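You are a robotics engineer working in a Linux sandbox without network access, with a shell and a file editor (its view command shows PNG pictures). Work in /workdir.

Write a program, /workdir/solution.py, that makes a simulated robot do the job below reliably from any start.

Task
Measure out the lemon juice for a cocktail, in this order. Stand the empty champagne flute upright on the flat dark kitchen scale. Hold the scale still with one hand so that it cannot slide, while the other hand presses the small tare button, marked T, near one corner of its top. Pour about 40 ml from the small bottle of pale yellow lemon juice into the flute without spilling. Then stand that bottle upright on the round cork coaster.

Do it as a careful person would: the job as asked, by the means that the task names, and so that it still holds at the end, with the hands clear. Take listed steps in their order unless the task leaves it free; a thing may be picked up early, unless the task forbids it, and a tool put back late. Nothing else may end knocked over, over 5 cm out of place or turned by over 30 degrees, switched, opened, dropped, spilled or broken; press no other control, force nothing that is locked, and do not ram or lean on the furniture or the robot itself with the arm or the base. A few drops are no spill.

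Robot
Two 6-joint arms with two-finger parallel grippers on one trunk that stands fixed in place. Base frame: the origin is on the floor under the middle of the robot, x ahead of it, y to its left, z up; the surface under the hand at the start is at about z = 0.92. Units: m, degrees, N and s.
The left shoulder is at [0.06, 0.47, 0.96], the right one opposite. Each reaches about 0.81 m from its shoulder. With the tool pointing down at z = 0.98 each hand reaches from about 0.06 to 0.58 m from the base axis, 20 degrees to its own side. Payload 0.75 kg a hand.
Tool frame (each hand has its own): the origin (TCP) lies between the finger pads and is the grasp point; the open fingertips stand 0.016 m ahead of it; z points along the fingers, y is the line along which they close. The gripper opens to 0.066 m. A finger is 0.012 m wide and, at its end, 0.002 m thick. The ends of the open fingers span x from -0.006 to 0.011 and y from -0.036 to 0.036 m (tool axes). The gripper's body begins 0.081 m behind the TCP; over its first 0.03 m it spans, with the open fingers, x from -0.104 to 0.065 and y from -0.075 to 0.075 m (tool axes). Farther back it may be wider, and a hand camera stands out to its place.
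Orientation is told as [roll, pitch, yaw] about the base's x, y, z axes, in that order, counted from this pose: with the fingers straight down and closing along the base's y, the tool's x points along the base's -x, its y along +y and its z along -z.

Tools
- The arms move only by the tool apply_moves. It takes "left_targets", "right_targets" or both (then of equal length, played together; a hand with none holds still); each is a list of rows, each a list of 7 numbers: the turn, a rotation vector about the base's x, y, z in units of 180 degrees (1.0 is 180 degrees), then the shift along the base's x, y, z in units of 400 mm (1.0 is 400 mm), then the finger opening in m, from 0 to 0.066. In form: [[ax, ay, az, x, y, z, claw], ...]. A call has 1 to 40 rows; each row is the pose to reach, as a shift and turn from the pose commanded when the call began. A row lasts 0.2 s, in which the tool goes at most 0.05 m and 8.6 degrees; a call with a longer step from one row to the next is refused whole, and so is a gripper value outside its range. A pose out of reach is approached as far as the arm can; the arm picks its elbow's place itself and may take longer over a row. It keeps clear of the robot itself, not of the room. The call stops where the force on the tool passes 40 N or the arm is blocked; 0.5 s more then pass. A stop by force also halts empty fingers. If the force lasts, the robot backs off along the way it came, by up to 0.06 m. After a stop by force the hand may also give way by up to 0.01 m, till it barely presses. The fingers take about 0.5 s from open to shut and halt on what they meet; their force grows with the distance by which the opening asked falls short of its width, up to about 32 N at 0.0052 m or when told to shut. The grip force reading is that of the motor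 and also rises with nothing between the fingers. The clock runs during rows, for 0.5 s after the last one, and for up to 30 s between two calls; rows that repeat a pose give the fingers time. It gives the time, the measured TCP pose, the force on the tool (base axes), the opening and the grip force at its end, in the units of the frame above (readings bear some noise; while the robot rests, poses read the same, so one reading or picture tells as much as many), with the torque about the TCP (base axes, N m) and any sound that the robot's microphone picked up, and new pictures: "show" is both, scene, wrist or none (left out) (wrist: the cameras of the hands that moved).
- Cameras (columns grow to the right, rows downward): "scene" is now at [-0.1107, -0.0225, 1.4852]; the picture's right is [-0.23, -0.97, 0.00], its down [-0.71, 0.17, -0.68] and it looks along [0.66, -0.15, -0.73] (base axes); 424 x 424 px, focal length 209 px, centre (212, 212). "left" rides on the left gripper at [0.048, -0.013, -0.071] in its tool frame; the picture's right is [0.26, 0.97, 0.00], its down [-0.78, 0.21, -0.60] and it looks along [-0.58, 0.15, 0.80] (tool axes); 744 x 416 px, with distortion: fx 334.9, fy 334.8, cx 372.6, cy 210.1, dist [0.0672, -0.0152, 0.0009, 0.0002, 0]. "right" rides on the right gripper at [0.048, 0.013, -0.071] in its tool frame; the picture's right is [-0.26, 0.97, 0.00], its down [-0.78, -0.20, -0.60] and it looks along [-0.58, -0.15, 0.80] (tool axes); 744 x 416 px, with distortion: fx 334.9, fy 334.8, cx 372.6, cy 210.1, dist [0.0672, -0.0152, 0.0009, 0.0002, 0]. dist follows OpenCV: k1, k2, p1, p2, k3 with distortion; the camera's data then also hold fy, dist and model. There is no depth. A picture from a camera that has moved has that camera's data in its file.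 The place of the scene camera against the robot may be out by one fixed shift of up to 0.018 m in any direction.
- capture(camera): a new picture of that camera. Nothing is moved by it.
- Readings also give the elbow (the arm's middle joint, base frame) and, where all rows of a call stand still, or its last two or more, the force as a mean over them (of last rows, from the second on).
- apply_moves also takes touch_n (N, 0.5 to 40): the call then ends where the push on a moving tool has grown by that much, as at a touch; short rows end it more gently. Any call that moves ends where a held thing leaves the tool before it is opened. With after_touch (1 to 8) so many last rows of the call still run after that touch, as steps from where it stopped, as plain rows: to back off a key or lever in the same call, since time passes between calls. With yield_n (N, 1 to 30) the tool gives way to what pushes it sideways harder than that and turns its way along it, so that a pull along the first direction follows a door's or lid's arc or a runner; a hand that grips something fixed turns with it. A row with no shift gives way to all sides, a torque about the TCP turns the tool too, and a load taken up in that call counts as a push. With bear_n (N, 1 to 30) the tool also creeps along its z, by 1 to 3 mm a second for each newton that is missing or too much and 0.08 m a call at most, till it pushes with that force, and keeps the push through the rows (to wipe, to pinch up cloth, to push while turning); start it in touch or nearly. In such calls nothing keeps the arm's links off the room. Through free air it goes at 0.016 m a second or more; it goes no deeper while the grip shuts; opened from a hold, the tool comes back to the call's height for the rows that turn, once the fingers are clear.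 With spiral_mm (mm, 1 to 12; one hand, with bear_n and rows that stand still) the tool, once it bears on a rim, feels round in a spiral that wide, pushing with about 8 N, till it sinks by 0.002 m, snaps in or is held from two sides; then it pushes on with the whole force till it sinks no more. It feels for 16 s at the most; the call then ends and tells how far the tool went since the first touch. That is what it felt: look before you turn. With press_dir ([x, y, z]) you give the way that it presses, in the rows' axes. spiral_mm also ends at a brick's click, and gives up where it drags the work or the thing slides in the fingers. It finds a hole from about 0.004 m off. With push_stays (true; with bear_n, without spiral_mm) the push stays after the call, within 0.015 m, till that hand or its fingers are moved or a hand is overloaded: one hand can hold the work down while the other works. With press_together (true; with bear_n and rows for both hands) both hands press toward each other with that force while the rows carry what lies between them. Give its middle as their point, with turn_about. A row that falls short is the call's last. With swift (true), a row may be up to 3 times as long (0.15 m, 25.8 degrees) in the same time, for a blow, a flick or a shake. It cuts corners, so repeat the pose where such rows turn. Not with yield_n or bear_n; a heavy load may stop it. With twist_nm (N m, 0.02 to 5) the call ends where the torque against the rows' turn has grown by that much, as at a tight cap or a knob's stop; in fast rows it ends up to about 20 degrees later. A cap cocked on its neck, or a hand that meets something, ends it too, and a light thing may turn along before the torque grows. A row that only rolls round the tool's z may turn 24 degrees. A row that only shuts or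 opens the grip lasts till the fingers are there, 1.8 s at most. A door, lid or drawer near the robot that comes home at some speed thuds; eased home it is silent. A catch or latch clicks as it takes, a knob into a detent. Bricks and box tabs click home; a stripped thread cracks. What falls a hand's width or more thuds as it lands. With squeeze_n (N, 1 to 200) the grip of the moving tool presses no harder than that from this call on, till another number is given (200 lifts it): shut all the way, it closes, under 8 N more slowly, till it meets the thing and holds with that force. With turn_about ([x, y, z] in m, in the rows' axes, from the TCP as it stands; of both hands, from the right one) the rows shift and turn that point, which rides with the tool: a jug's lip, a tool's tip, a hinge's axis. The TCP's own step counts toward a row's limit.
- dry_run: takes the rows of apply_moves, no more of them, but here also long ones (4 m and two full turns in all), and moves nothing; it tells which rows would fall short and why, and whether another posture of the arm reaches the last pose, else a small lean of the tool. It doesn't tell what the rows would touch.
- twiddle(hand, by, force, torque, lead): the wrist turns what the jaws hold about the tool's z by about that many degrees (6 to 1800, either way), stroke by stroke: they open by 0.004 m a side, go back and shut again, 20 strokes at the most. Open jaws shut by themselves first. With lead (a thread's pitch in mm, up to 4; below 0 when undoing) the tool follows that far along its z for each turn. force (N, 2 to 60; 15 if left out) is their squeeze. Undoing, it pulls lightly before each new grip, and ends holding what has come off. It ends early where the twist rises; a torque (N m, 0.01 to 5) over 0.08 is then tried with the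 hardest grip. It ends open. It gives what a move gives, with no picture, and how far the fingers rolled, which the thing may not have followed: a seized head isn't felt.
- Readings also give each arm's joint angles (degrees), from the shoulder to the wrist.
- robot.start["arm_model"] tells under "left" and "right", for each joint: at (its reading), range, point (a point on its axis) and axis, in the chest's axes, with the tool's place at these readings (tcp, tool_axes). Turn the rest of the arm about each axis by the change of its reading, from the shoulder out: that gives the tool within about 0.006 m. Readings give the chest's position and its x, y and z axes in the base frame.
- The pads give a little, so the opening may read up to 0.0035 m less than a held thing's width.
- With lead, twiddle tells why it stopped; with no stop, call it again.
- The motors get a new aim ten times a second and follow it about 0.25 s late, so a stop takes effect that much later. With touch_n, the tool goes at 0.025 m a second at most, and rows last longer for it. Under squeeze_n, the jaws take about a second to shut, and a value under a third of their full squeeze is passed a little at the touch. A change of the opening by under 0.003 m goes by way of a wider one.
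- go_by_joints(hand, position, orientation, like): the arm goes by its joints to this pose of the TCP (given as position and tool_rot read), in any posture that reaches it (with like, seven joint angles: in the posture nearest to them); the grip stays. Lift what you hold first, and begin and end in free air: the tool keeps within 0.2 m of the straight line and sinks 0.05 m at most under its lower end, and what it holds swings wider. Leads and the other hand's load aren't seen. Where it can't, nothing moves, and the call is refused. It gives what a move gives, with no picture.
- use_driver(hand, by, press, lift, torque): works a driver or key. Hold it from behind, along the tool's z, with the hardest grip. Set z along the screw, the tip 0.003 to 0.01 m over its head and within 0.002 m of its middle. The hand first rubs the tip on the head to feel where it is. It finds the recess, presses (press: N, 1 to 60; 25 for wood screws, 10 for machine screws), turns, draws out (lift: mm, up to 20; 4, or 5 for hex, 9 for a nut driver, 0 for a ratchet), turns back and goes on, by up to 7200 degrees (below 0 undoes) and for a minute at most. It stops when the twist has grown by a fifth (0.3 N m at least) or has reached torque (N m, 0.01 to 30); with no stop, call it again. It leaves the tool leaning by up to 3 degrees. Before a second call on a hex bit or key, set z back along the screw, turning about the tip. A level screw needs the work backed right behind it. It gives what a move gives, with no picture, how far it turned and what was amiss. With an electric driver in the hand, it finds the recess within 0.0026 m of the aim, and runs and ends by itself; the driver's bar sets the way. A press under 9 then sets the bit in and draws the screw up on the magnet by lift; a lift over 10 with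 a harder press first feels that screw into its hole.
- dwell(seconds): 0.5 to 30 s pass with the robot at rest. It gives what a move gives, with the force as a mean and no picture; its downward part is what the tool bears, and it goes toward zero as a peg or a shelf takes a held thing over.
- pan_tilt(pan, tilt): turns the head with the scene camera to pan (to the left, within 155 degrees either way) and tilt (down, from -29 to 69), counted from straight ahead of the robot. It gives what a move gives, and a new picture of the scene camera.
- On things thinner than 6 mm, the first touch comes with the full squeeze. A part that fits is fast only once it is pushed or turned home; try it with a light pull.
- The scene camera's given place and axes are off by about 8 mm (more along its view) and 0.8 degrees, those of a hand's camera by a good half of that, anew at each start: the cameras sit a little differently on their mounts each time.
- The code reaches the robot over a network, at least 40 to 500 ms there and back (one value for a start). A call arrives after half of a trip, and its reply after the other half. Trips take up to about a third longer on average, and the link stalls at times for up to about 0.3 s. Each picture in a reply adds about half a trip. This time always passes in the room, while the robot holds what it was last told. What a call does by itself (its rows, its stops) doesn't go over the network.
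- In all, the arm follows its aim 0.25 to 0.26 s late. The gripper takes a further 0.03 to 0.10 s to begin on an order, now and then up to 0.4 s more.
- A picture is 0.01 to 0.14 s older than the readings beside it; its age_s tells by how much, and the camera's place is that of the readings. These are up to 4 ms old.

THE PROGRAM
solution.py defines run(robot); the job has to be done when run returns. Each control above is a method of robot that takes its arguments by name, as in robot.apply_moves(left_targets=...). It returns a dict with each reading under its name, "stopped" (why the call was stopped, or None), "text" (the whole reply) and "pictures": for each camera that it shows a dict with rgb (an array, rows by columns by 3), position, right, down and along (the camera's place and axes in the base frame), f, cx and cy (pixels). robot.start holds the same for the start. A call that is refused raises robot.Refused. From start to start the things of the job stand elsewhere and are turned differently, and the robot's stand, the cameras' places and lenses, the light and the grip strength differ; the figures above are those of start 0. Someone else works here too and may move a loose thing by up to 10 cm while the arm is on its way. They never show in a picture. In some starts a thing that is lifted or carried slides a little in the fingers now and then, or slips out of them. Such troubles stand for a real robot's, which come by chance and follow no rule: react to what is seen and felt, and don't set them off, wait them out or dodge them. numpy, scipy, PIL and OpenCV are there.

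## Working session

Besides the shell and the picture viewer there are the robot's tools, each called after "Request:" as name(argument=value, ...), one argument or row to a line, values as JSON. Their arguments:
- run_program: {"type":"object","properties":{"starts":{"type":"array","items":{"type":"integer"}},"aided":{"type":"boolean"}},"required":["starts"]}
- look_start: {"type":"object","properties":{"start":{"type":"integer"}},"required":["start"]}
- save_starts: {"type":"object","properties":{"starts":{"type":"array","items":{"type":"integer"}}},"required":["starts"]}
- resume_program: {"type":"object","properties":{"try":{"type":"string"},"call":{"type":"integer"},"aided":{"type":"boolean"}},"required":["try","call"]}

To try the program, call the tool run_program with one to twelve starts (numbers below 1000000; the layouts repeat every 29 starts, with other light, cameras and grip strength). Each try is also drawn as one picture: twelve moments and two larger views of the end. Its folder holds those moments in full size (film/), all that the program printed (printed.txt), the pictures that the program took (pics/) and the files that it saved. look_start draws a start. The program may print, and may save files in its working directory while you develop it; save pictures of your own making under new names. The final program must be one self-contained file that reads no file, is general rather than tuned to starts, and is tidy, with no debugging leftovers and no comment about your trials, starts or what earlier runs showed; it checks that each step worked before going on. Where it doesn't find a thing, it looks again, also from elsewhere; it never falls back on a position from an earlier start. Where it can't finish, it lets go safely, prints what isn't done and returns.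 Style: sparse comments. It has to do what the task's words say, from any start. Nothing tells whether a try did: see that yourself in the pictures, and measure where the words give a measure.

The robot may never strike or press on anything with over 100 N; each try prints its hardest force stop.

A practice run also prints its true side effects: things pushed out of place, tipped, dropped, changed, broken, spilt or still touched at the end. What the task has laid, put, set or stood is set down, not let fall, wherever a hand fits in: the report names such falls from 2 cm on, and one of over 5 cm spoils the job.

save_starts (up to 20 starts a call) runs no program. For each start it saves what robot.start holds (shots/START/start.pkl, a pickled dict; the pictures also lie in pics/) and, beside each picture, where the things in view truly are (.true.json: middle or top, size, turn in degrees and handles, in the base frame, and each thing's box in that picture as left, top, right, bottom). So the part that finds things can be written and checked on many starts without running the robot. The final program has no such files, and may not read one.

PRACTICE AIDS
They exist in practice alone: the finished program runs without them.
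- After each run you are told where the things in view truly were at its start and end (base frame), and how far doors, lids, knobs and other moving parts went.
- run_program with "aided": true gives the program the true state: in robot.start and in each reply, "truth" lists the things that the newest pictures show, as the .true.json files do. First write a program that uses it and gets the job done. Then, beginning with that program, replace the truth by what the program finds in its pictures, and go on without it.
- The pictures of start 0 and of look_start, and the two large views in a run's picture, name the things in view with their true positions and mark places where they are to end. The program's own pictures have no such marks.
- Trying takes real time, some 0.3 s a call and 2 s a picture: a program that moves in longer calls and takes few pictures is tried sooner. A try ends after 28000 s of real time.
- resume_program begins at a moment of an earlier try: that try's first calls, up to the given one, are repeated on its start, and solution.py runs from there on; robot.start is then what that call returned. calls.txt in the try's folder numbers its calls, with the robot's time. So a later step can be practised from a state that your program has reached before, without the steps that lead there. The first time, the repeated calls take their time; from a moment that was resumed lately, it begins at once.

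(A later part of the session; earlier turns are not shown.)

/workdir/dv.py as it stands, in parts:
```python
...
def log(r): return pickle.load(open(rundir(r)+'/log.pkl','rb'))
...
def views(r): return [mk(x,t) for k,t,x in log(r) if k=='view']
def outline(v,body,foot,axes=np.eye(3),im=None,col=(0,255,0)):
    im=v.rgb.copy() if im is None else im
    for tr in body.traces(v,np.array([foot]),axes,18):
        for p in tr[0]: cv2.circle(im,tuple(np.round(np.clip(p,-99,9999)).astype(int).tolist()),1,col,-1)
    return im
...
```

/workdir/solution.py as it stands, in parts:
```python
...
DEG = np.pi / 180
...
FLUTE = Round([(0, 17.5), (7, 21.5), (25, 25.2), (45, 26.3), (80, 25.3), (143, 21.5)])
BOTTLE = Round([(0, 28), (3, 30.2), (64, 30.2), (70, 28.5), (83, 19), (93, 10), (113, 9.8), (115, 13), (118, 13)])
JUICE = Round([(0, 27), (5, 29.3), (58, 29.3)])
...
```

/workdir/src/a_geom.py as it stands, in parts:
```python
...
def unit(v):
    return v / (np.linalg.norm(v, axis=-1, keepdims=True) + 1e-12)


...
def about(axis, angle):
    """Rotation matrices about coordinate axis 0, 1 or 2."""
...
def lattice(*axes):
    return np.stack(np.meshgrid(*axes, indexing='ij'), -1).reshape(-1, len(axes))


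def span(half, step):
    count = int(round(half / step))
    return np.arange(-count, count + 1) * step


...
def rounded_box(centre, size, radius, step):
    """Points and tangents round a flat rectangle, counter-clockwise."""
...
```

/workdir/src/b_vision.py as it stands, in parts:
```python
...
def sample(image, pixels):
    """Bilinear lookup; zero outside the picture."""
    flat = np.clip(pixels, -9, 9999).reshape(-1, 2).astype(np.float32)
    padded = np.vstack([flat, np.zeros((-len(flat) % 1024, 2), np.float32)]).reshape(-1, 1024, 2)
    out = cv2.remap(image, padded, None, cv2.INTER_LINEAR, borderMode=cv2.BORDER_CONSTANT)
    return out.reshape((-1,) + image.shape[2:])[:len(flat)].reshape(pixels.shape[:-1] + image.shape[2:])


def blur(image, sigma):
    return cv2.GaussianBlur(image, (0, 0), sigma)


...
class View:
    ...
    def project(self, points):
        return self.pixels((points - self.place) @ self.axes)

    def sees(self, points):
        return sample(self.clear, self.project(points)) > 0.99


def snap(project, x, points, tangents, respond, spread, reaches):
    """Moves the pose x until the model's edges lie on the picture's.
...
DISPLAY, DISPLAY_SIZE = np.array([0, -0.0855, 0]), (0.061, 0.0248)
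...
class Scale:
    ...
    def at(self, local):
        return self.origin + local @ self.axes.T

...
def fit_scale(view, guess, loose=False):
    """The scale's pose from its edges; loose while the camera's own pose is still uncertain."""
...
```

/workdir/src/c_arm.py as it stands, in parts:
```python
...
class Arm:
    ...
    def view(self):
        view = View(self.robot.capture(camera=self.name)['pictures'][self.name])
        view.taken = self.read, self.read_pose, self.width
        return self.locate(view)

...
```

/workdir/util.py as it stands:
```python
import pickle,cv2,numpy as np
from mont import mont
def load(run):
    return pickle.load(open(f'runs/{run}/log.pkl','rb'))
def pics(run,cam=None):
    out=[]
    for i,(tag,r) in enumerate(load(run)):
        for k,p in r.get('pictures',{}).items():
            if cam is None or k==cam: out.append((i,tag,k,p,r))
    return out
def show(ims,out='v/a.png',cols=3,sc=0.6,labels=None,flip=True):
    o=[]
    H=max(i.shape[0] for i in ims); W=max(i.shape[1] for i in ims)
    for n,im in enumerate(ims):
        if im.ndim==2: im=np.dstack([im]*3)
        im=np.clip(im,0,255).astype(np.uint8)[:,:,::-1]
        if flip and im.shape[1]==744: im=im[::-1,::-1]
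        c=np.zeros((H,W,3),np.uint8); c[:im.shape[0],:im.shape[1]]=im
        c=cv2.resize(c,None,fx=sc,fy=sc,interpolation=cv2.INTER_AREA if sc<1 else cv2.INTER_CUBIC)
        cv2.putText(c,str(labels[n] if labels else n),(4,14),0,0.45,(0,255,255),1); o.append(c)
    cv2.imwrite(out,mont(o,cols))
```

View /workdir/v/a.png

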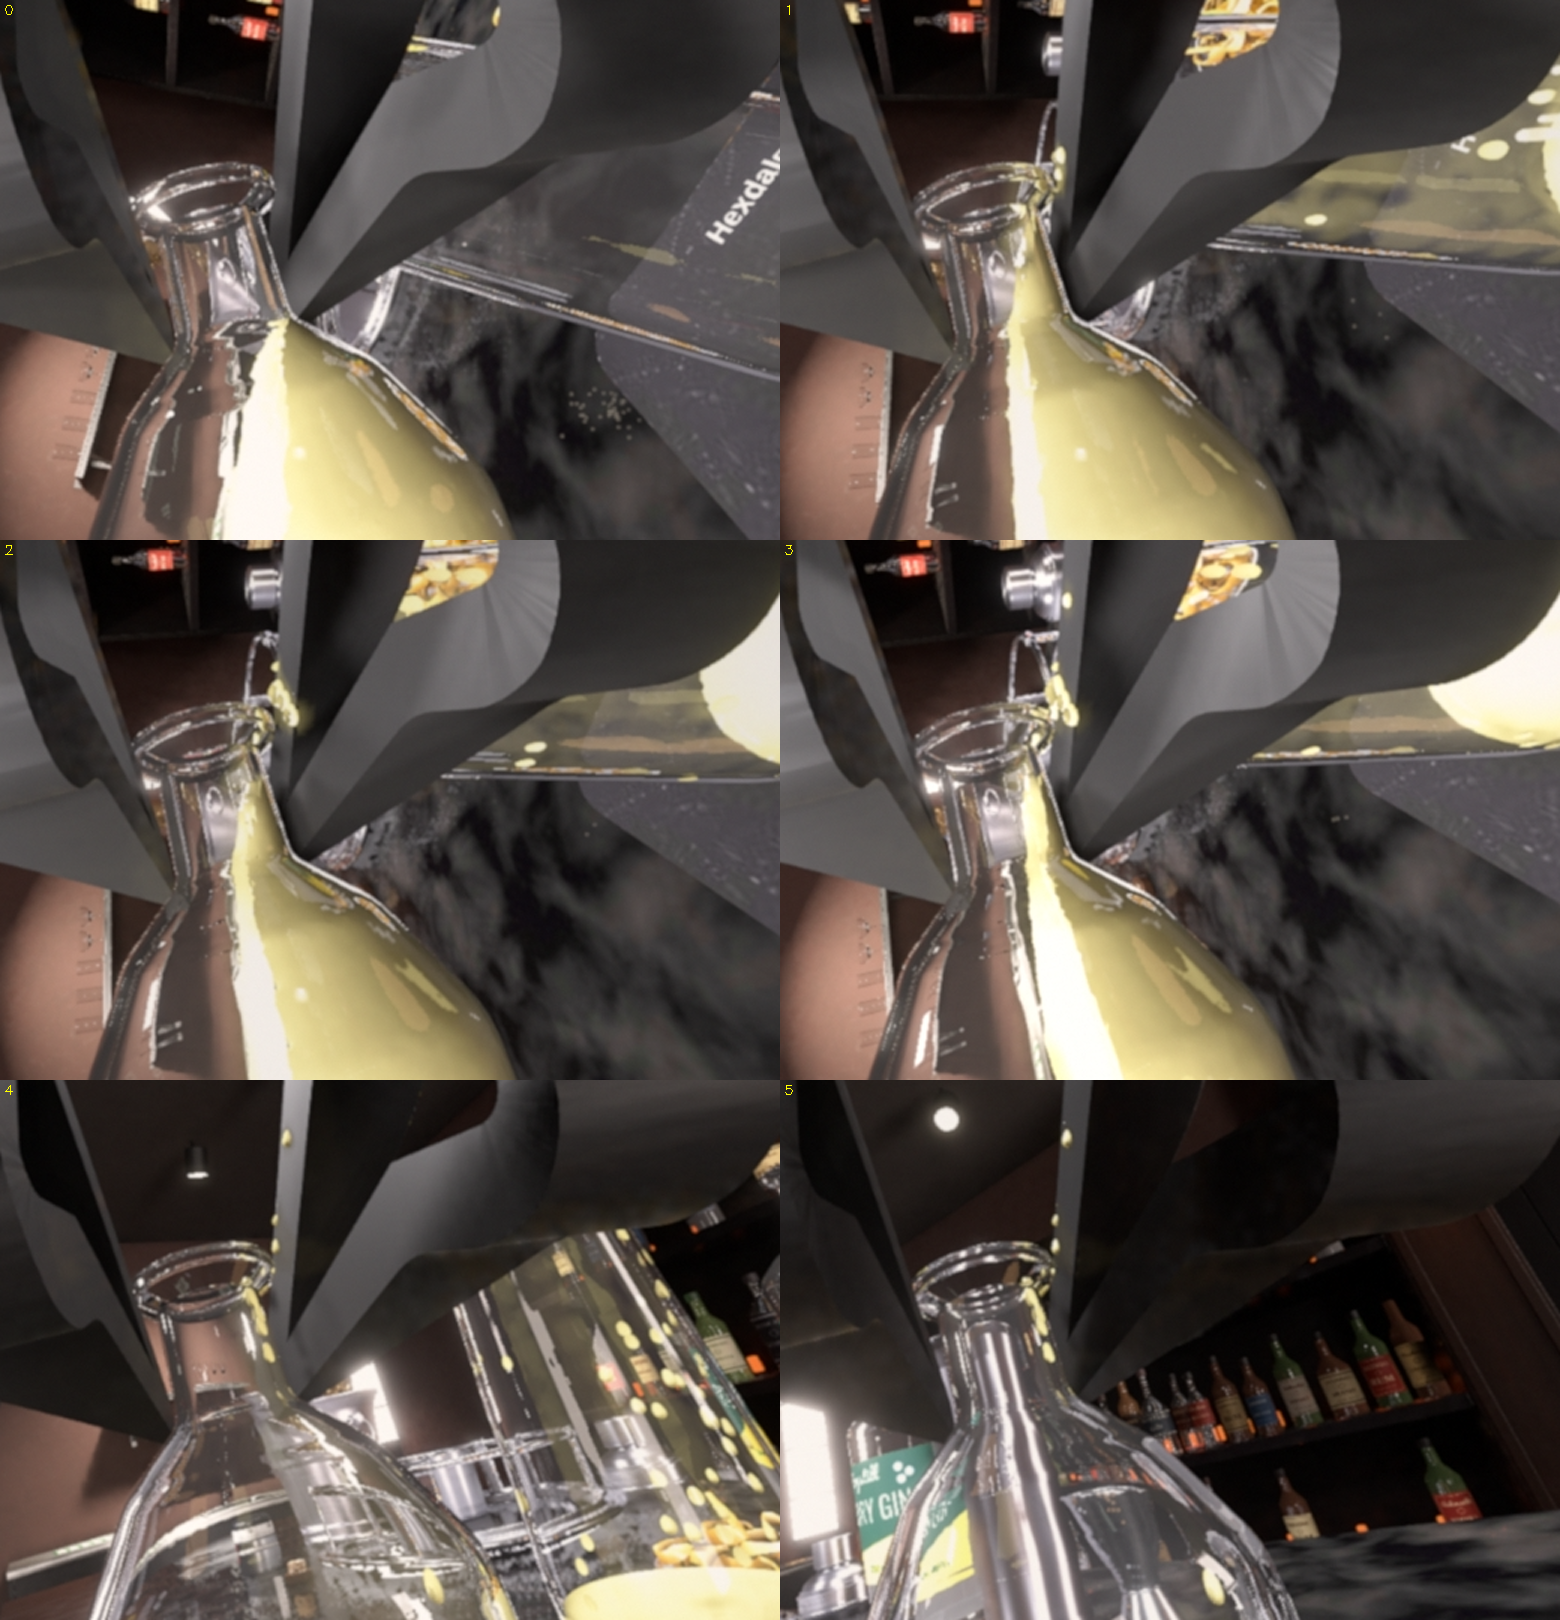

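```bash
cd /workdir && cat > t16.py <<'E'
from dv import *
V=views('007_start1')
p,R=V[48].tool; foot=np.array([0.395,-0.3555,0.92]); hf=R.T@(foot-p); hf[1]=0; ha=R.T
ims=[]
for i in (47,48,51,57,84,88):
    p,R=V[i].tool; im=outline(V[i],BOTTLE,p+R@hf,R@ha) if i>47 else outline(V[i],BOTTLE,foot)
    ims.append(cv2.resize(im[::-1,::-1][80:416,230:600],None,fx=1.4,fy=1.4,interpolation=cv2.INTER_CUBIC))
for i in (23,24,25,43,45,46):
    im=outline(V[i],FLUTE,[0.5415,0.154,.92]) if i<30 else outline(V[i],FLUTE,[0.4502,-0.0385,.938]) if i==43 else outline(V[i],JUICE,[0.394,-0.357,.92],im=outline(V[i],BOTTLE,[0.394,-0.357,.92]),col=(255,0,0))
    ims.append(cv2.resize(im[::-1,::-1][60:416,200:570],None,fx=1.4,fy=1.4,interpolation=cv2.INTER_CUBIC))
show(ims,cols=3,sc=1,flip=False)
for k,t,x in log('007_start1'):
    if k=='move' and 100<t<272: print(round(t,1),x[0],'err mm',x[3]*1000,'dq',(x[2]-x[1])/DEG,'sag',x[4]/DEG)
E
python3 t16.py; ls -la --time-style=full-iso runs/005_start*/log.pkl runs/005_start*/solution.py
```

```text
103.8 left err mm [ 1.091  0.203 -0.738] dq [ 0.391  0.004  0.152 -0.653 -0.318  0.278] sag [-0.136 -0.605 -0.838  0.281  0.502  0.019]
107.1 left err mm [-1.185 -0.585  0.564] dq [-0.132 -0.189  0.03   0.077  0.127  0.34 ] sag [-0.004 -0.416 -0.868  0.205  0.376 -0.321]
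109.7 left err mm [-0.244  0.422 -1.451] dq [ 0.031  0.023  0.131 -0.266  0.113  0.057] sag [-0.035 -0.439 -0.999  0.471  0.263 -0.377]
112.3 left err mm [ 0.495 -0.991 -0.605] dq [-0.042  0.113 -0.179  0.326  0.033 -0.365] sag [ 0.007 -0.551 -0.82   0.145  0.229 -0.012]
120.0 right err mm [-0.904 -0.991 -7.774] dq [ 0.101  0.341  0.769 -0.141 -0.058  0.002] sag [-0.161 -0.526 -0.622  0.137  0.153 -0.242]
123.6 right err mm [1.802 0.479 0.824] dq [-0.246  0.096 -0.123  0.469 -0.253 -0.494] sag [ 0.085 -0.622 -0.499 -0.331  0.406  0.252]
127.9 right err mm [-2.159 -0.465  4.558] dq [ 0.255 -0.488 -0.56  -0.449  0.502  0.517] sag [-0.17  -0.134  0.061  0.118 -0.096 -0.265]
130.5 left err mm [ 0.994 -0.474 -9.918] dq [-0.059  0.997 -0.073  0.16   0.257 -0.233] sag [ 0.007 -1.548 -0.747 -0.015 -0.028  0.221]
134.6 left err mm [-3.104  1.135  1.47 ] dq [-0.2   -0.9    1.22   0.131 -0.634  0.089] sag [ 0.207 -0.648 -1.968 -0.145  0.606  0.132]
135.7 left err mm [ 1.857 -0.445  4.283] dq [ 0.2    0.2   -0.98  -0.269  0.466 -0.011] sag [ 0.007 -0.847 -0.988  0.124  0.14   0.132]
137.3 left err mm [-0.312 -1.798  0.472] dq [-0.2    0.1   -0.18   0.331 -0.134 -0.011] sag [ 0.207 -0.947 -0.808 -0.206  0.273  0.132]
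140.6 left err mm [ 1.422 -2.187  6.398] dq [ 0.023 -0.189 -0.193 -0.277 -0.947  0.226] sag [ 0.207 -0.947 -0.808 -0.206  0.273  0.132]
147.2 left err mm [ 1.221 -0.553 -1.491] dq [ 0.104  0.181 -0.079 -0.491 -0.123  0.464] sag [ 0.103 -1.128 -0.729 -0.206  0.396 -0.332]
150.6 left err mm [-1.312  1.468  3.67 ] dq [ 0.052 -0.787  0.701 -0.147 -0.366 -0.599] sag [ 0.051 -0.341 -1.431 -0.059  0.762  0.267]
152.8 left err mm [ 1.136 -1.392 -5.069] dq [ 0.041  0.708 -0.392 -0.025  0.128  0.184] sag [ 0.009 -1.05  -1.038 -0.034  0.633  0.083]
155.9 left err mm [-1.873  0.032  5.872] dq [-0.077 -0.687  0.163 -0.107 -0.047 -0.111] sag [ 0.086 -0.363 -1.201  0.072  0.681  0.195]
163.4 left err mm [ 1.225 -0.406  0.576] dq [ 0.223  0.115 -0.38  -0.3    0.314  0.204] sag [-0.136 -0.477 -0.821  0.373  0.367 -0.01 ]
164.7 left err mm [-0.022 -0.938 -0.718] dq [-0.077  0.115 -0.08   0.1    0.014  0.404] sag [-0.059 -0.592 -0.74   0.273  0.353 -0.414]
166.1 left err mm [-0.015 -0.725 -1.108] dq [-0.077  0.115  0.02  -0.    -0.186 -0.196] sag [-0.059 -0.706 -0.76   0.274  0.539 -0.218]
167.4 left err mm [-0.806  0.446 -1.865] dq [-0.077  0.115  0.02  -0.     0.314 -0.296] sag [ 0.018 -0.821 -0.76   0.274  0.225  0.078]
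168.8 left err mm [ 2.204 -0.584 -0.265] dq [ 0.123  0.115  0.12  -0.1   -0.686  0.204] sag [-0.105 -0.935 -0.76   0.274  0.911 -0.126]
172.7 left err mm [ 1.158 -1.494 21.801] dq [-0.016 -1.945 -0.481  0.172  0.35  -0.551] sag [-0.105 -0.935 -0.76   0.274  0.911 -0.126]
176.8 right err mm [ 0.011 -1.032 -4.508] dq [-0.093  0.066  0.544  0.124 -0.262 -0.214] sag [-0.078 -0.2   -0.483 -0.006  0.167 -0.051]
179.8 right err mm [ 0.476 -0.907 -2.804] dq [-0.271  0.157  0.384  0.567 -0.155 -0.725] sag [ 0.193 -0.357 -0.866 -0.572  0.321  0.674]
186.8 right err mm [-0.465  1.628  1.029] dq [ 0.129  0.121 -0.285  0.068  0.402  0.28 ] sag [ 0.063 -0.478 -0.581 -0.64  -0.08   0.394]
188.2 right err mm [ 1.041  0.482 -0.292] dq [ 0.029  0.121  0.015  0.068 -0.198 -0.42 ] sag [ 0.034 -0.599 -0.595 -0.64   0.118  0.8  ]
189.5 right err mm [ 0.748 -0.335 -0.886] dq [-0.071  0.021  0.115  0.368 -0.298 -0.42 ] sag [ 0.105 -0.62  -0.595 -0.8    0.416  0.8  ]
190.8 right err mm [-1.278 -0.557 -1.49 ] dq [ 0.029  0.021  0.115 -0.032  0.302  0.18 ] sag [ 0.105 -0.641 -0.71  -0.768  0.114  0.62 ]
192.2 right err mm [0.328 0.713 1.327] dq [ 0.029  0.021 -0.185  0.068  0.302 -0.22 ] sag [ 0.105 -0.662 -0.525 -0.768 -0.188  0.8  ]
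195.7 right err mm [ 2.591  1.253 12.873] dq [-0.105 -1.272 -0.389  0.273 -0.161  0.278] sag [ 0.105 -0.662 -0.525 -0.768 -0.188  0.8  ]
200.4 right err mm [ 1.169 -1.244 -1.791] dq [-0.112  0.212 -0.058 -0.44   0.036  0.553] sag [ 0.105 -0.874 -0.466 -0.328 -0.223  0.247]
206.1 left err mm [-0.785  1.421 -5.458] dq [-0.028  0.39   0.022 -0.001  0.618  0.232] sag [-0.077 -1.325 -0.782  0.275  0.293 -0.358]
212.7 left err mm [-4.064 -0.057  7.688] dq [-0.153 -1.275 -0.529  0.127  0.182 -0.56 ] sag [ 0.075 -0.05  -0.252  0.148  0.112  0.202]
215.4 right err mm [-0.242  0.075  2.042] dq [ 0.192 -0.489  0.376 -0.34  -0.535  0.199] sag [-0.087 -0.385 -0.842  0.012  0.311  0.048]
219.3 right err mm [1.462 0.715 0.716] dq [-0.139  0.16  -0.197  0.362 -0.149  0.224] sag [ 0.051 -0.545 -0.646 -0.35   0.46  -0.176]
222.2 right err mm [-0.299  0.314 -1.162] dq [ 0.275 -0.071  0.247 -0.447 -0.121 -0.089] sag [-0.223 -0.474 -0.893  0.097  0.581 -0.087]
225.8 right err mm [-1.294 -0.7    6.396] dq [-0.318 -0.677 -0.658  0.403  0.568 -0.06 ] sag [ 0.095  0.204 -0.235 -0.305  0.013 -0.027]
229.6 right err mm [ 0.175 -1.259 -2.112] dq [-0.293  0.893 -0.379 -0.197  0.809  0.1  ] sag [ 0.387 -0.689  0.144 -0.108 -0.796 -0.127]
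232.6 right err mm [-1.341  0.12  -0.961] dq [-0.004 -0.334  0.387 -0.009 -0.183 -0.388] sag [ 0.391 -0.355 -0.243 -0.1   -0.614  0.261]
235.9 right err mm [-0.171  0.807 -2.333] dq [ 0.263  0.194  0.187 -0.016 -0.32   0.238] sag [ 0.128 -0.549 -0.43  -0.084 -0.293  0.024]
237.3 right err mm [-0.427  0.408  0.703] dq [ 0.063 -0.306  0.087 -0.016 -0.12   0.138] sag [ 0.065 -0.243 -0.517 -0.068 -0.173 -0.114]
247.5 left err mm [ 0.165 -0.343 -8.036] dq [-0.268  0.857  0.235  0.563  0.199 -0.438] sag [ 0.343 -0.907 -0.488 -0.415 -0.087  0.641]
249.8 right err mm [ 0.417 -0.563 -3.286] dq [-0.095  0.508  0.146 -0.119  0.14  -0.486] sag [ 0.16  -0.751 -0.663  0.051 -0.313  0.372]
255.2 right err mm [ 0.028  1.046 -2.628] dq [ 0.191  0.315  0.24   1.665 -0.164 -1.479] sag [-0.031 -1.066 -0.903 -0.8   -0.149  0.8  ]
261.1 right err mm [ 0.323 -0.753  2.069] dq [ 0.168 -0.655  0.172 -0.806 -1.034 -0.022] sag [-0.199 -0.411 -1.076  0.006  0.886  0.8  ]
262.2 right err mm [0.185 0.095 2.697] dq [-0.032 -0.055 -0.228  0.294  0.166 -0.122] sag [-0.167 -0.356 -0.848 -0.289  0.72   0.8  ]
263.6 right err mm [ 0.595 -0.002  2.495] dq [-0.032  0.045 -0.228  0.294  0.166 -0.222] sag [-0.167 -0.401 -0.62  -0.583  0.554  0.8  ]
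264.9 right err mm [0.766 0.09  2.493] dq [-0.032 -0.155 -0.228  0.094 -0.134 -0.022] sag [-0.167 -0.401 -0.392 -0.677  0.688  0.8  ]
266.2 right err mm [-0.622 -0.269  1.993] dq [-0.032 -0.155 -0.028 -0.006  0.166 -0.222] sag [-0.136 -0.246 -0.364 -0.672  0.522  0.8  ]
267.5 right err mm [-1.103  0.839  1.888] dq [ 0.168 -0.155 -0.028  0.094 -0.034 -0.222] sag [-0.304 -0.091 -0.336 -0.672  0.556  0.8  ]
271.4 right err mm [-0.844 -1.01   2.105] dq [-0.054 -0.407  0.347  0.135 -0.044 -0.619] sag [-0.25   0.315 -0.336 -0.8    0.6    0.8  ]
-rw-r--r-- 1 agent agent 44368214 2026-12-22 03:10:20.736351253 +0000 runs/005_start12/log.pkl
-rw-r--r-- 1 agent agent     6498 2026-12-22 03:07:37.587762003 +0000 runs/005_start12/solution.py
-rw-r--r-- 1 agent agent 45329832 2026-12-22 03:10:34.444351725 +0000 runs/005_start4/log.pkl
-rw-r--r-- 1 agent agent     6498 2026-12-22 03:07:38.495408511 +0000 runs/005_start4/solution.py
-rw-r--r-- 1 agent agent 46242876 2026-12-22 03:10:28.088351506 +0000 runs/005_start7/log.pkl
-rw-r--r-- 1 agent agent     6498 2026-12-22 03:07:35.264701218 +0000 runs/005_start7/solution.py
```

View /workdir/v/a.png

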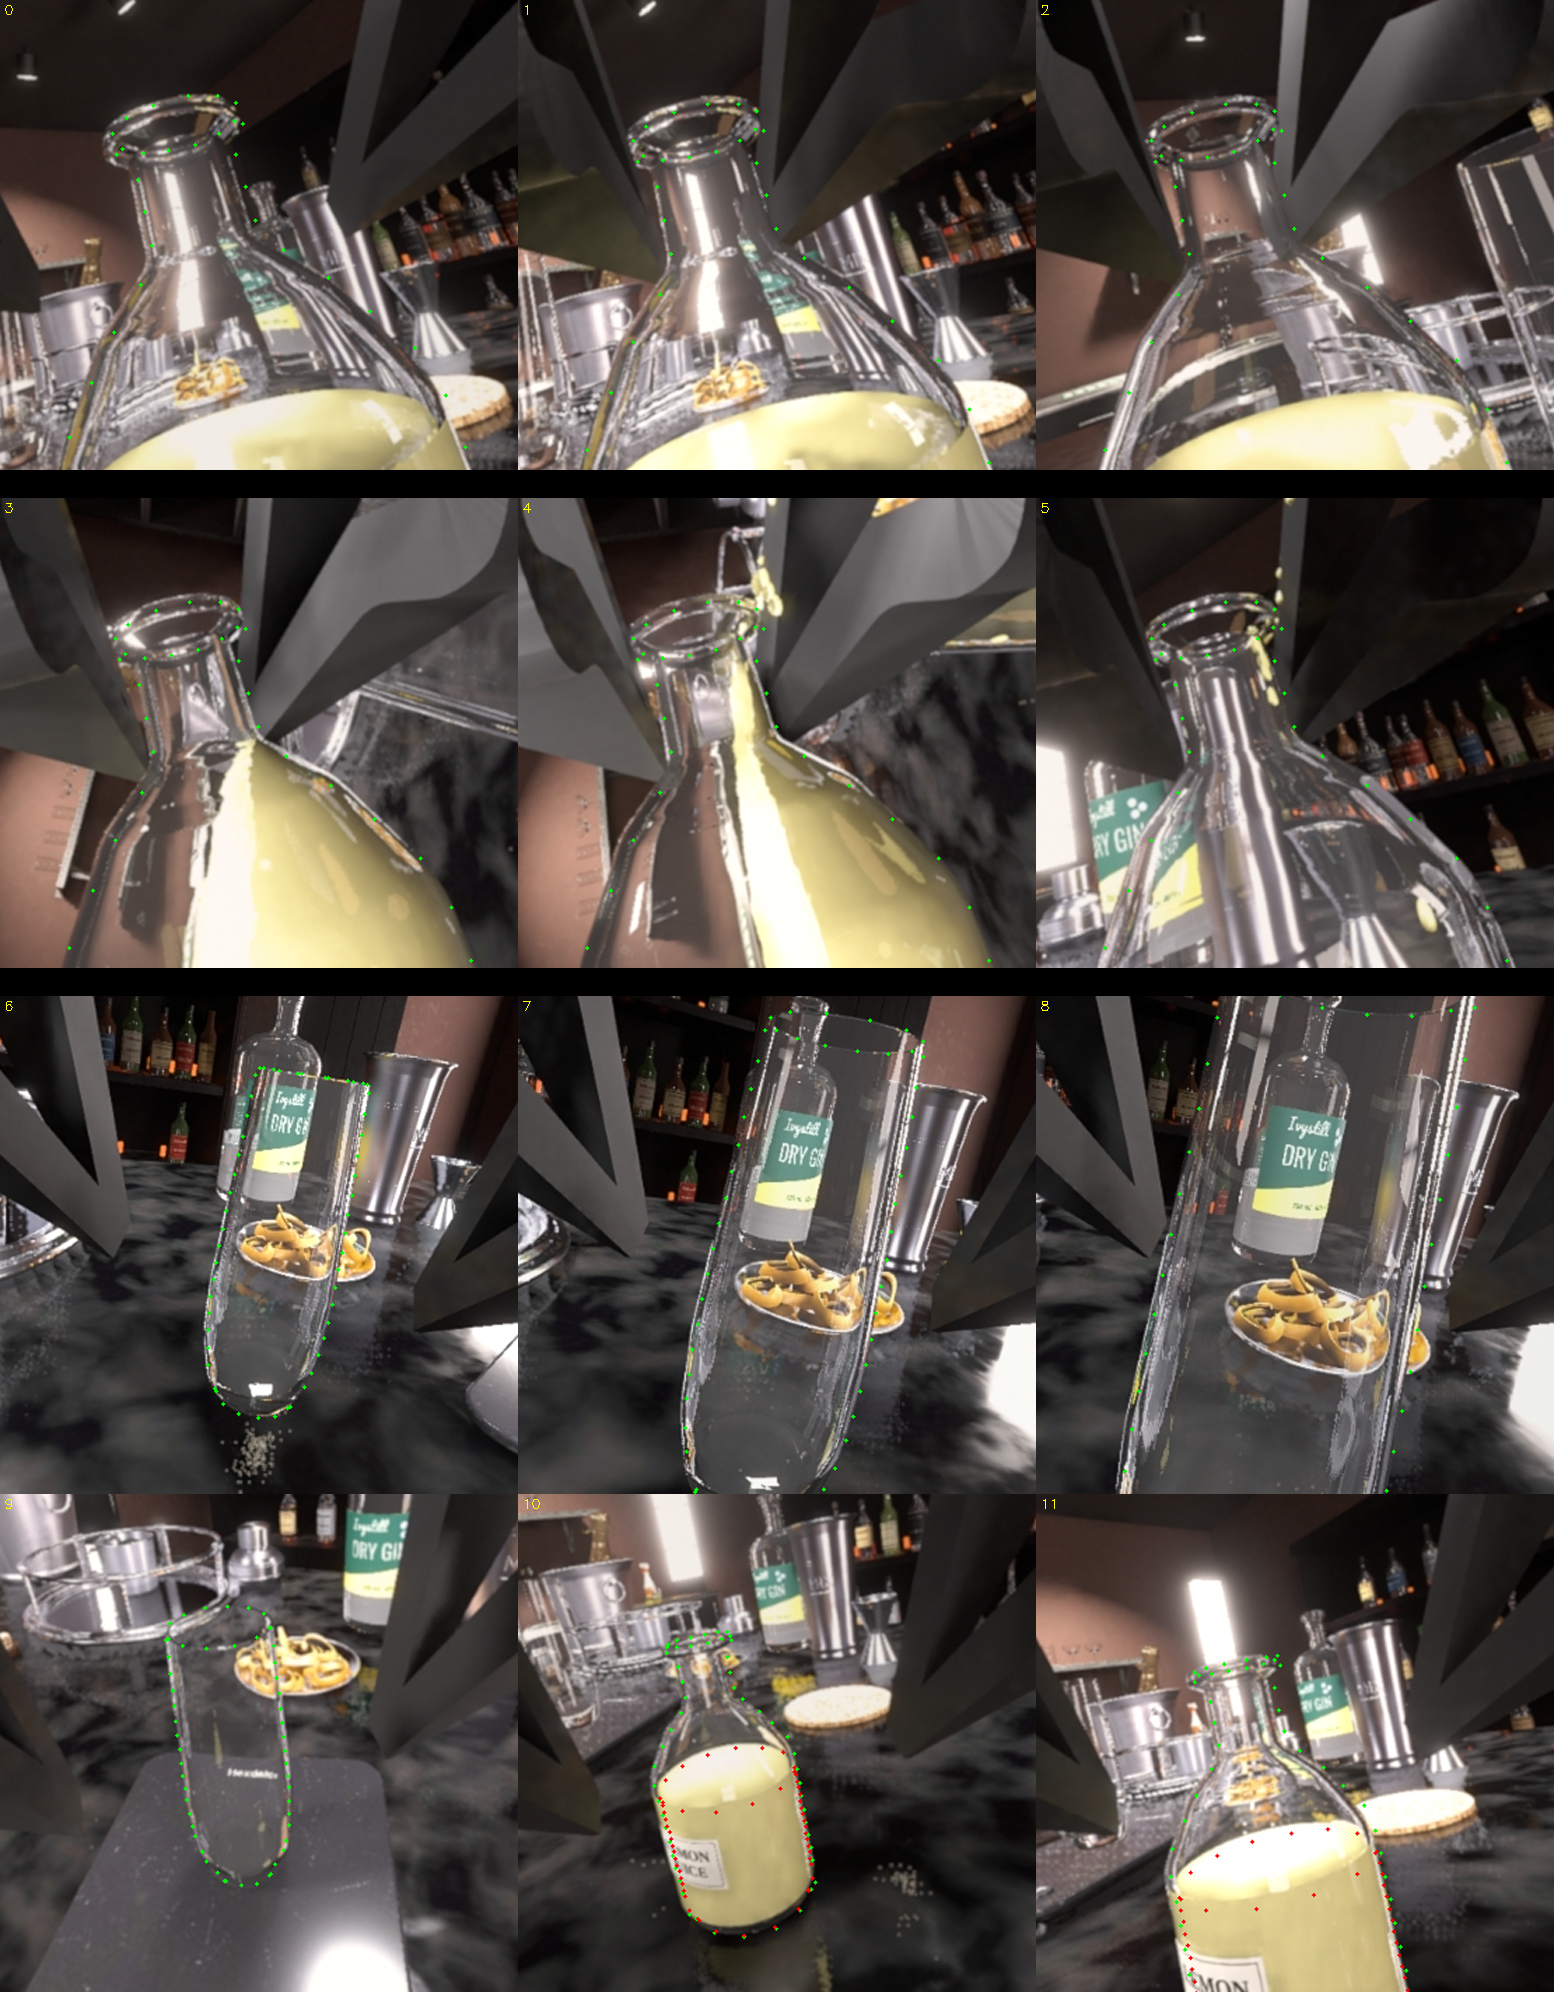

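```bash
cd /workdir && fc-list 2>/dev/null | head; find / -iname "*.ttf" -o -iname "*.otf" 2>/dev/null | head; cat > t17.py <<'E'
from dv import *
V=views('007_start1'); sc=Scale(np.array([.4325,-.0425,.938]),about(2,-65.7*DEG))
ims=[];lab=[]
xs,ys=span(.034,.0003),span(.015,.0003)[::-1]
grid=np.dstack([*np.meshgrid(xs,ys),np.zeros((len(ys),len(xs)))])+DISPLAY
for i,v in enumerate(V):
    if v.cam=='scene' or not v.sees(sc.at(DISPLAY)[None])[0] or v.taken[2]<.06: continue
    s=fit_scale(v,sc); ims.append(sample(v.rgb,v.project(s.at(grid)))); lab.append(f'{i}')
show(ims,cols=7,sc=1,labels=lab)
E
python3 t17.py
```

```text
(no output)
```

View /workdir/v/a.png

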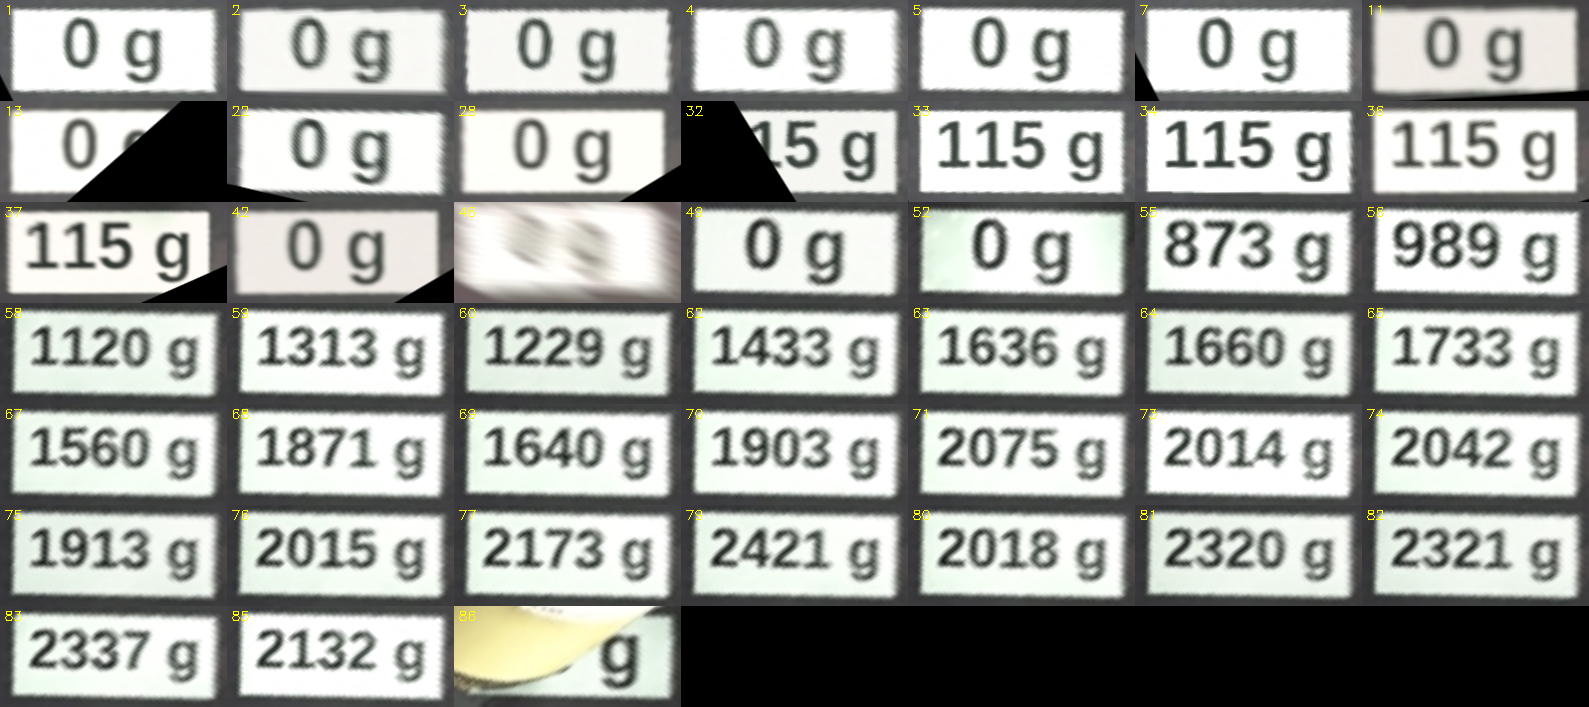

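```bash
cd /workdir && cat > src/d_read.py <<'E'


# ---------------------------------------------------------------- the display

# Ink of the display's signs, 0 to f, in 15 rows of 8.
GLYPHS = {
}
TEXT_SIZE, TEXT_WIDTH = 0.021, 0.0514
DIGIT_WIDTH, UNIT_WIDTH = 0.556, 0.889


def normalised(patches):
    return unit(patches - patches.mean(-1, keepdims=True))


def display_cells(view, scale, digits):
    """The ink in each sign's cell, the unit's last, if the number has so many digits; for several small shifts."""
    width = digits * DIGIT_WIDTH + UNIT_WIDTH
    size = min(TEXT_SIZE, TEXT_WIDTH / width)
    middles = np.r_[(np.arange(digits) + 0.5) * DIGIT_WIDTH, width - 0.31] - width / 2
    cell = lattice(np.linspace(0.45, -0.45, 15), np.linspace(-0.25, 0.25, 8), [0])[:, [1, 0, 2]]
    shifts = lattice(span(0.0012, 0.0003), span(0.0009, 0.0003), [0])
    points = DISPLAY + shifts[:, None, None] + size * (middles[:, None, None] * [1, 0, 0] + cell)
    return normalised(-sample(blur(view.grey, 0.5), view.project(scale.at(points))))


def fit_display(view, scale):
    points, tangents = rounded_box(0, DISPLAY_SIZE, 0.0005, 0.002)

    def placed(x):
        axes = scale.axes @ about(2, x[2])
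        return Scale(scale.at(DISPLAY + [x[0], x[1], 0]) - axes @ DISPLAY, axes)

    def respond(at, normal):
        return (sample(view.gradient, at) * normal).sum(-1) / 0.06

    return placed(snap(lambda x, p: view.project(placed(x).at(p + DISPLAY)), np.zeros(3), points, tangents, respond,
                       np.array([0.01, 0.01, 0.05]), (6, 4, 2, 2))[0])


def read_display(view, scale):
    """The grams shown, or None if they are not legible."""
    signs = list(GLYPHS)
    glyphs = normalised(np.array([[int(ink, 16) for ink in GLYPHS[sign]] for sign in signs], float))
    scale, best, grams = fit_display(view, scale), 0.8, None
    for digits in (1, 2, 3, 4):
        likeness = display_cells(view, scale, digits) @ glyphs.T
        likeness = likeness[likeness.max(2).sum(1).argmax()]
        text, worst = ''.join(signs[i] for i in likeness.argmax(1)), likeness.max(1).min()
        if text[:-1].isdigit() and text[-1] == 'g' and worst > best:
            best, grams = worst, int(text[:-1])
    return grams
E
cat > t18.py <<'E'
from dv import *
V=views('007_start1'); sc=Scale(np.array([.4325,-.0425,.938]),about(2,-65.7*DEG))
lab={1:0,2:0,3:0,4:0,5:0,7:0,11:0,22:0,28:0,33:115,34:115,36:115,37:115,42:0,49:0,52:0,55:873,56:989,58:1120,59:1313,60:1229,62:1433,63:1636,64:1660,65:1733,67:1560,68:1871,69:1640,70:1903,71:2075,73:2014,74:2042,75:1913,76:2015,77:2173,79:2421,80:2018,81:2320,82:2321,83:2337,85:2132}
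F={i:fit_display(V[i],fit_scale(V[i],sc)) for i in lab}
def build():
    C={i:display_cells(V[i],F[i],len(str(g))) for i,g in lab.items()}; best={i:len(c)//2 for i,c in C.items()}
    for it in range(3):
        G={s:normalised(np.mean([C[i][best[i],k] for i,g in lab.items() for k,ch in enumerate(f'{g}g') if ch==s],0)) for s in '0123456789g'}
        S={i:sum(C[i][:,k]@G[ch] for k,ch in enumerate(f'{g}g'))/len(f'{g}g') for i,g in lab.items()}; best={i:s.argmax() for i,s in S.items()}
    return G,{n:round(float(np.mean([S[i].max() for i,g in lab.items() if len(str(g))==n])),3) for n in(1,3,4)},{n:np.mean([np.unravel_index(best[i],(9,7)) for i,g in lab.items() if len(str(g))==n],0) for n in(1,3,4)}
for TEXT_SIZE in(.0204,.0208,.0212,.0216):
  for TEXT_WIDTH in(.0505,.0512,.0519): print(TEXT_SIZE,TEXT_WIDTH,build()[1:])
TEXT_SIZE,TEXT_WIDTH=.021,.0514
G=build()[0]
show([255-(g.reshape(15,8)-g.min())/np.ptp(g)*255 for g in G.values()],cols=11,sc=12)
pickle.dump(G,open('glyph.pkl','wb'))
E
python3 t18.py
```

```text
0.0204 0.0505 ({1: 0.967, 3: 0.974, 4: 0.988}, {1: array([4.417, 2.917]), 3: array([4., 3.]), 4: array([4., 3.])})
0.0204 0.0512 ({1: 0.967, 3: 0.974, 4: 0.988}, {1: array([4.417, 2.917]), 3: array([4., 3.]), 4: array([4., 3.])})
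0.0204 0.0519 ({1: 0.967, 3: 0.974, 4: 0.988}, {1: array([4.417, 2.917]), 3: array([4., 3.]), 4: array([4., 3.])})
0.0208 0.0505 ({1: 0.967, 3: 0.974, 4: 0.988}, {1: array([4.417, 2.917]), 3: array([4., 3.]), 4: array([4., 3.])})
0.0208 0.0512 ({1: 0.967, 3: 0.974, 4: 0.988}, {1: array([4.417, 2.917]), 3: array([4., 3.]), 4: array([4., 3.])})
0.0208 0.0519 ({1: 0.967, 3: 0.974, 4: 0.988}, {1: array([4.417, 2.917]), 3: array([4., 3.]), 4: array([4., 3.])})
0.0212 0.0505 ({1: 0.967, 3: 0.974, 4: 0.988}, {1: array([4.417, 2.917]), 3: array([4., 3.]), 4: array([4., 3.])})
0.0212 0.0512 ({1: 0.967, 3: 0.974, 4: 0.988}, {1: array([4.417, 2.917]), 3: array([4., 3.]), 4: array([4., 3.])})
0.0212 0.0519 ({1: 0.967, 3: 0.974, 4: 0.988}, {1: array([4.417, 2.917]), 3: array([4., 3.]), 4: array([4., 3.])})
0.0216 0.0505 ({1: 0.967, 3: 0.974, 4: 0.988}, {1: array([4.417, 2.917]), 3: array([4., 3.]), 4: array([4., 3.])})
0.0216 0.0512 ({1: 0.967, 3: 0.974, 4: 0.988}, {1: array([4.417, 2.917]), 3: array([4., 3.]), 4: array([4., 3.])})
0.0216 0.0519 ({1: 0.967, 3: 0.974, 4: 0.988}, {1: array([4.417, 2.917]), 3: array([4., 3.]), 4: array([4., 3.])})
```

View /workdir/v/a.png

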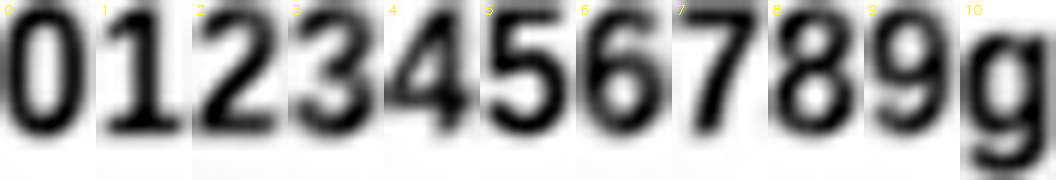

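```bash
cd /workdir && python3 - <<'E'
s=open('t18.py').read()
i=s.index('for TEXT_SIZE in')
s=s[:i]+'''import dv,re
for dv.TEXT_SIZE,dv.TEXT_WIDTH in((.0204,.0514),(.0208,.0514),(.0212,.0514),(.0216,.0514),(.022,.0514),(.021,.0505),(.021,.0522)): print(dv.TEXT_SIZE,dv.TEXT_WIDTH,build()[1:])
dv.TEXT_SIZE,dv.TEXT_WIDTH=.0212,.0514
G=build()[0]
H={s:''.join('%x'%round(v) for v in (g-g.min())/np.ptp(g)*15) for s,g in G.items()}
src=open('src/d_read.py').read()
src=re.sub(r'GLYPHS = \\{.*?\\}\\n','GLYPHS = {\\n'+''.join(f"    '{s}': '{h}',\\n" for s,h in H.items())+'}\\n',src,flags=re.S).replace('0.021, 0.0514','0.0212, 0.0514')
open('src/d_read.py','w').write(src); dv.GLYPHS=H
for i,v in enumerate(V):
    if v.cam!='scene' and v.sees(sc.at(DISPLAY)[None])[0]:
        r=read_display(v,fit_scale(v,sc))
        if r!=lab.get(i): print(i,r,lab.get(i))
'''
open('t18.py','w').write(s)
E
python3 t18.py; sed -n 1,20p src/d_read.py
```

```text
0.0204 0.0514 ({1: 0.939, 3: 0.972, 4: 0.985}, {1: array([4.583, 2.917]), 3: array([3.833, 3.   ]), 4: array([3.913, 3.   ])})
0.0208 0.0514 ({1: 0.96, 3: 0.974, 4: 0.987}, {1: array([4.583, 2.917]), 3: array([3.833, 3.   ]), 4: array([4., 3.])})
0.0212 0.0514 ({1: 0.974, 3: 0.974, 4: 0.989}, {1: array([4.417, 2.917]), 3: array([4., 3.]), 4: array([4., 3.])})
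0.0216 0.0514 ({1: 0.98, 3: 0.975, 4: 0.989}, {1: array([4.417, 2.917]), 3: array([4.167, 3.   ]), 4: array([4., 3.])})
0.022 0.0514 ({1: 0.978, 3: 0.975, 4: 0.989}, {1: array([4.417, 2.917]), 3: array([4.167, 3.   ]), 4: array([4., 3.])})
0.021 0.0505 ({1: 0.979, 3: 0.975, 4: 0.984}, {1: array([4.   , 2.917]), 3: array([4., 3.]), 4: array([3.957, 3.   ])})
0.021 0.0522 ({1: 0.95, 3: 0.971, 4: 0.983}, {1: array([5.167, 2.917]), 3: array([4.167, 3.   ]), 4: array([3.957, 3.   ])})
38 115 None


# ---------------------------------------------------------------- the display

# Ink of the display's signs, 0 to f, in 15 rows of 8.
GLYPHS = {
    '0': '026a952018ffec514ec67d927e813cb38e612bd49e612bd49e612bd48e612cd46d824db34cc8bf7117defa2001465200000000000000000000000000',
    '1': '0027730014cfd4003bcdd400354bd400102bd400002bd400002ad400002ad400002bd411148ef8644befedb524444431000000000000000000000000',
    '2': '0268863129edbb725cb67ba345314cb411017ea20016dd51016de71114de61012cf821117fe988748ddccc9334444431000000000000000000000000',
    '3': '0268863129edca726ca67ba445315bb410139d81003aeb410148aa7312224aa458624bc57ba8afb448bdec5112566300000100000000000000000000',
    '4': '000157410016dc61004cfc61018cbc6204b88b6129937b616c528c62ac99de959bbbdfc733338d8300016a4100013311000000000000000000000000',
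    '5': '268888613dfddc814db322104e9221104ecbc9315efddea236523bd5011019e647412ae56ec79fb228dffc4001354200000000000000000000000000',
    '6': '0148863115decb723cd779616d9344217d9897429eecbc849fb56bb68e8129d77c933cd649b9bfa3249ceb4101355200000000000000000000000000',
    '7': '378899846ceeefd545667dc410017e710003cc300018e710103dd300107f910001af610012ce400113bb300102431000000000000000000000000000',
    '8': '0258852129fdbc724fc56bb45d923cc34a969f9126defc512ce77b837f8129d58e712ad57da67ec338cced5012455200000000000000000000000000',
    '9': '0157742029edca515eb57b827e713ab47d723bc45ca69fc54accddc414565ab414524ca23a98ce6127bdd72002353100000000000000000000000000',
    'g': '00000000000000000134323217dd9ab55ee99ee69f824bd6ae6129d6ad6129d69e724be67dc8afe639ddbcd614654ad549857dc34added7114787411',
}
TEXT_SIZE, TEXT_WIDTH = 0.0212, 0.0514
DIGIT_WIDTH, UNIT_WIDTH = 0.556, 0.889
```

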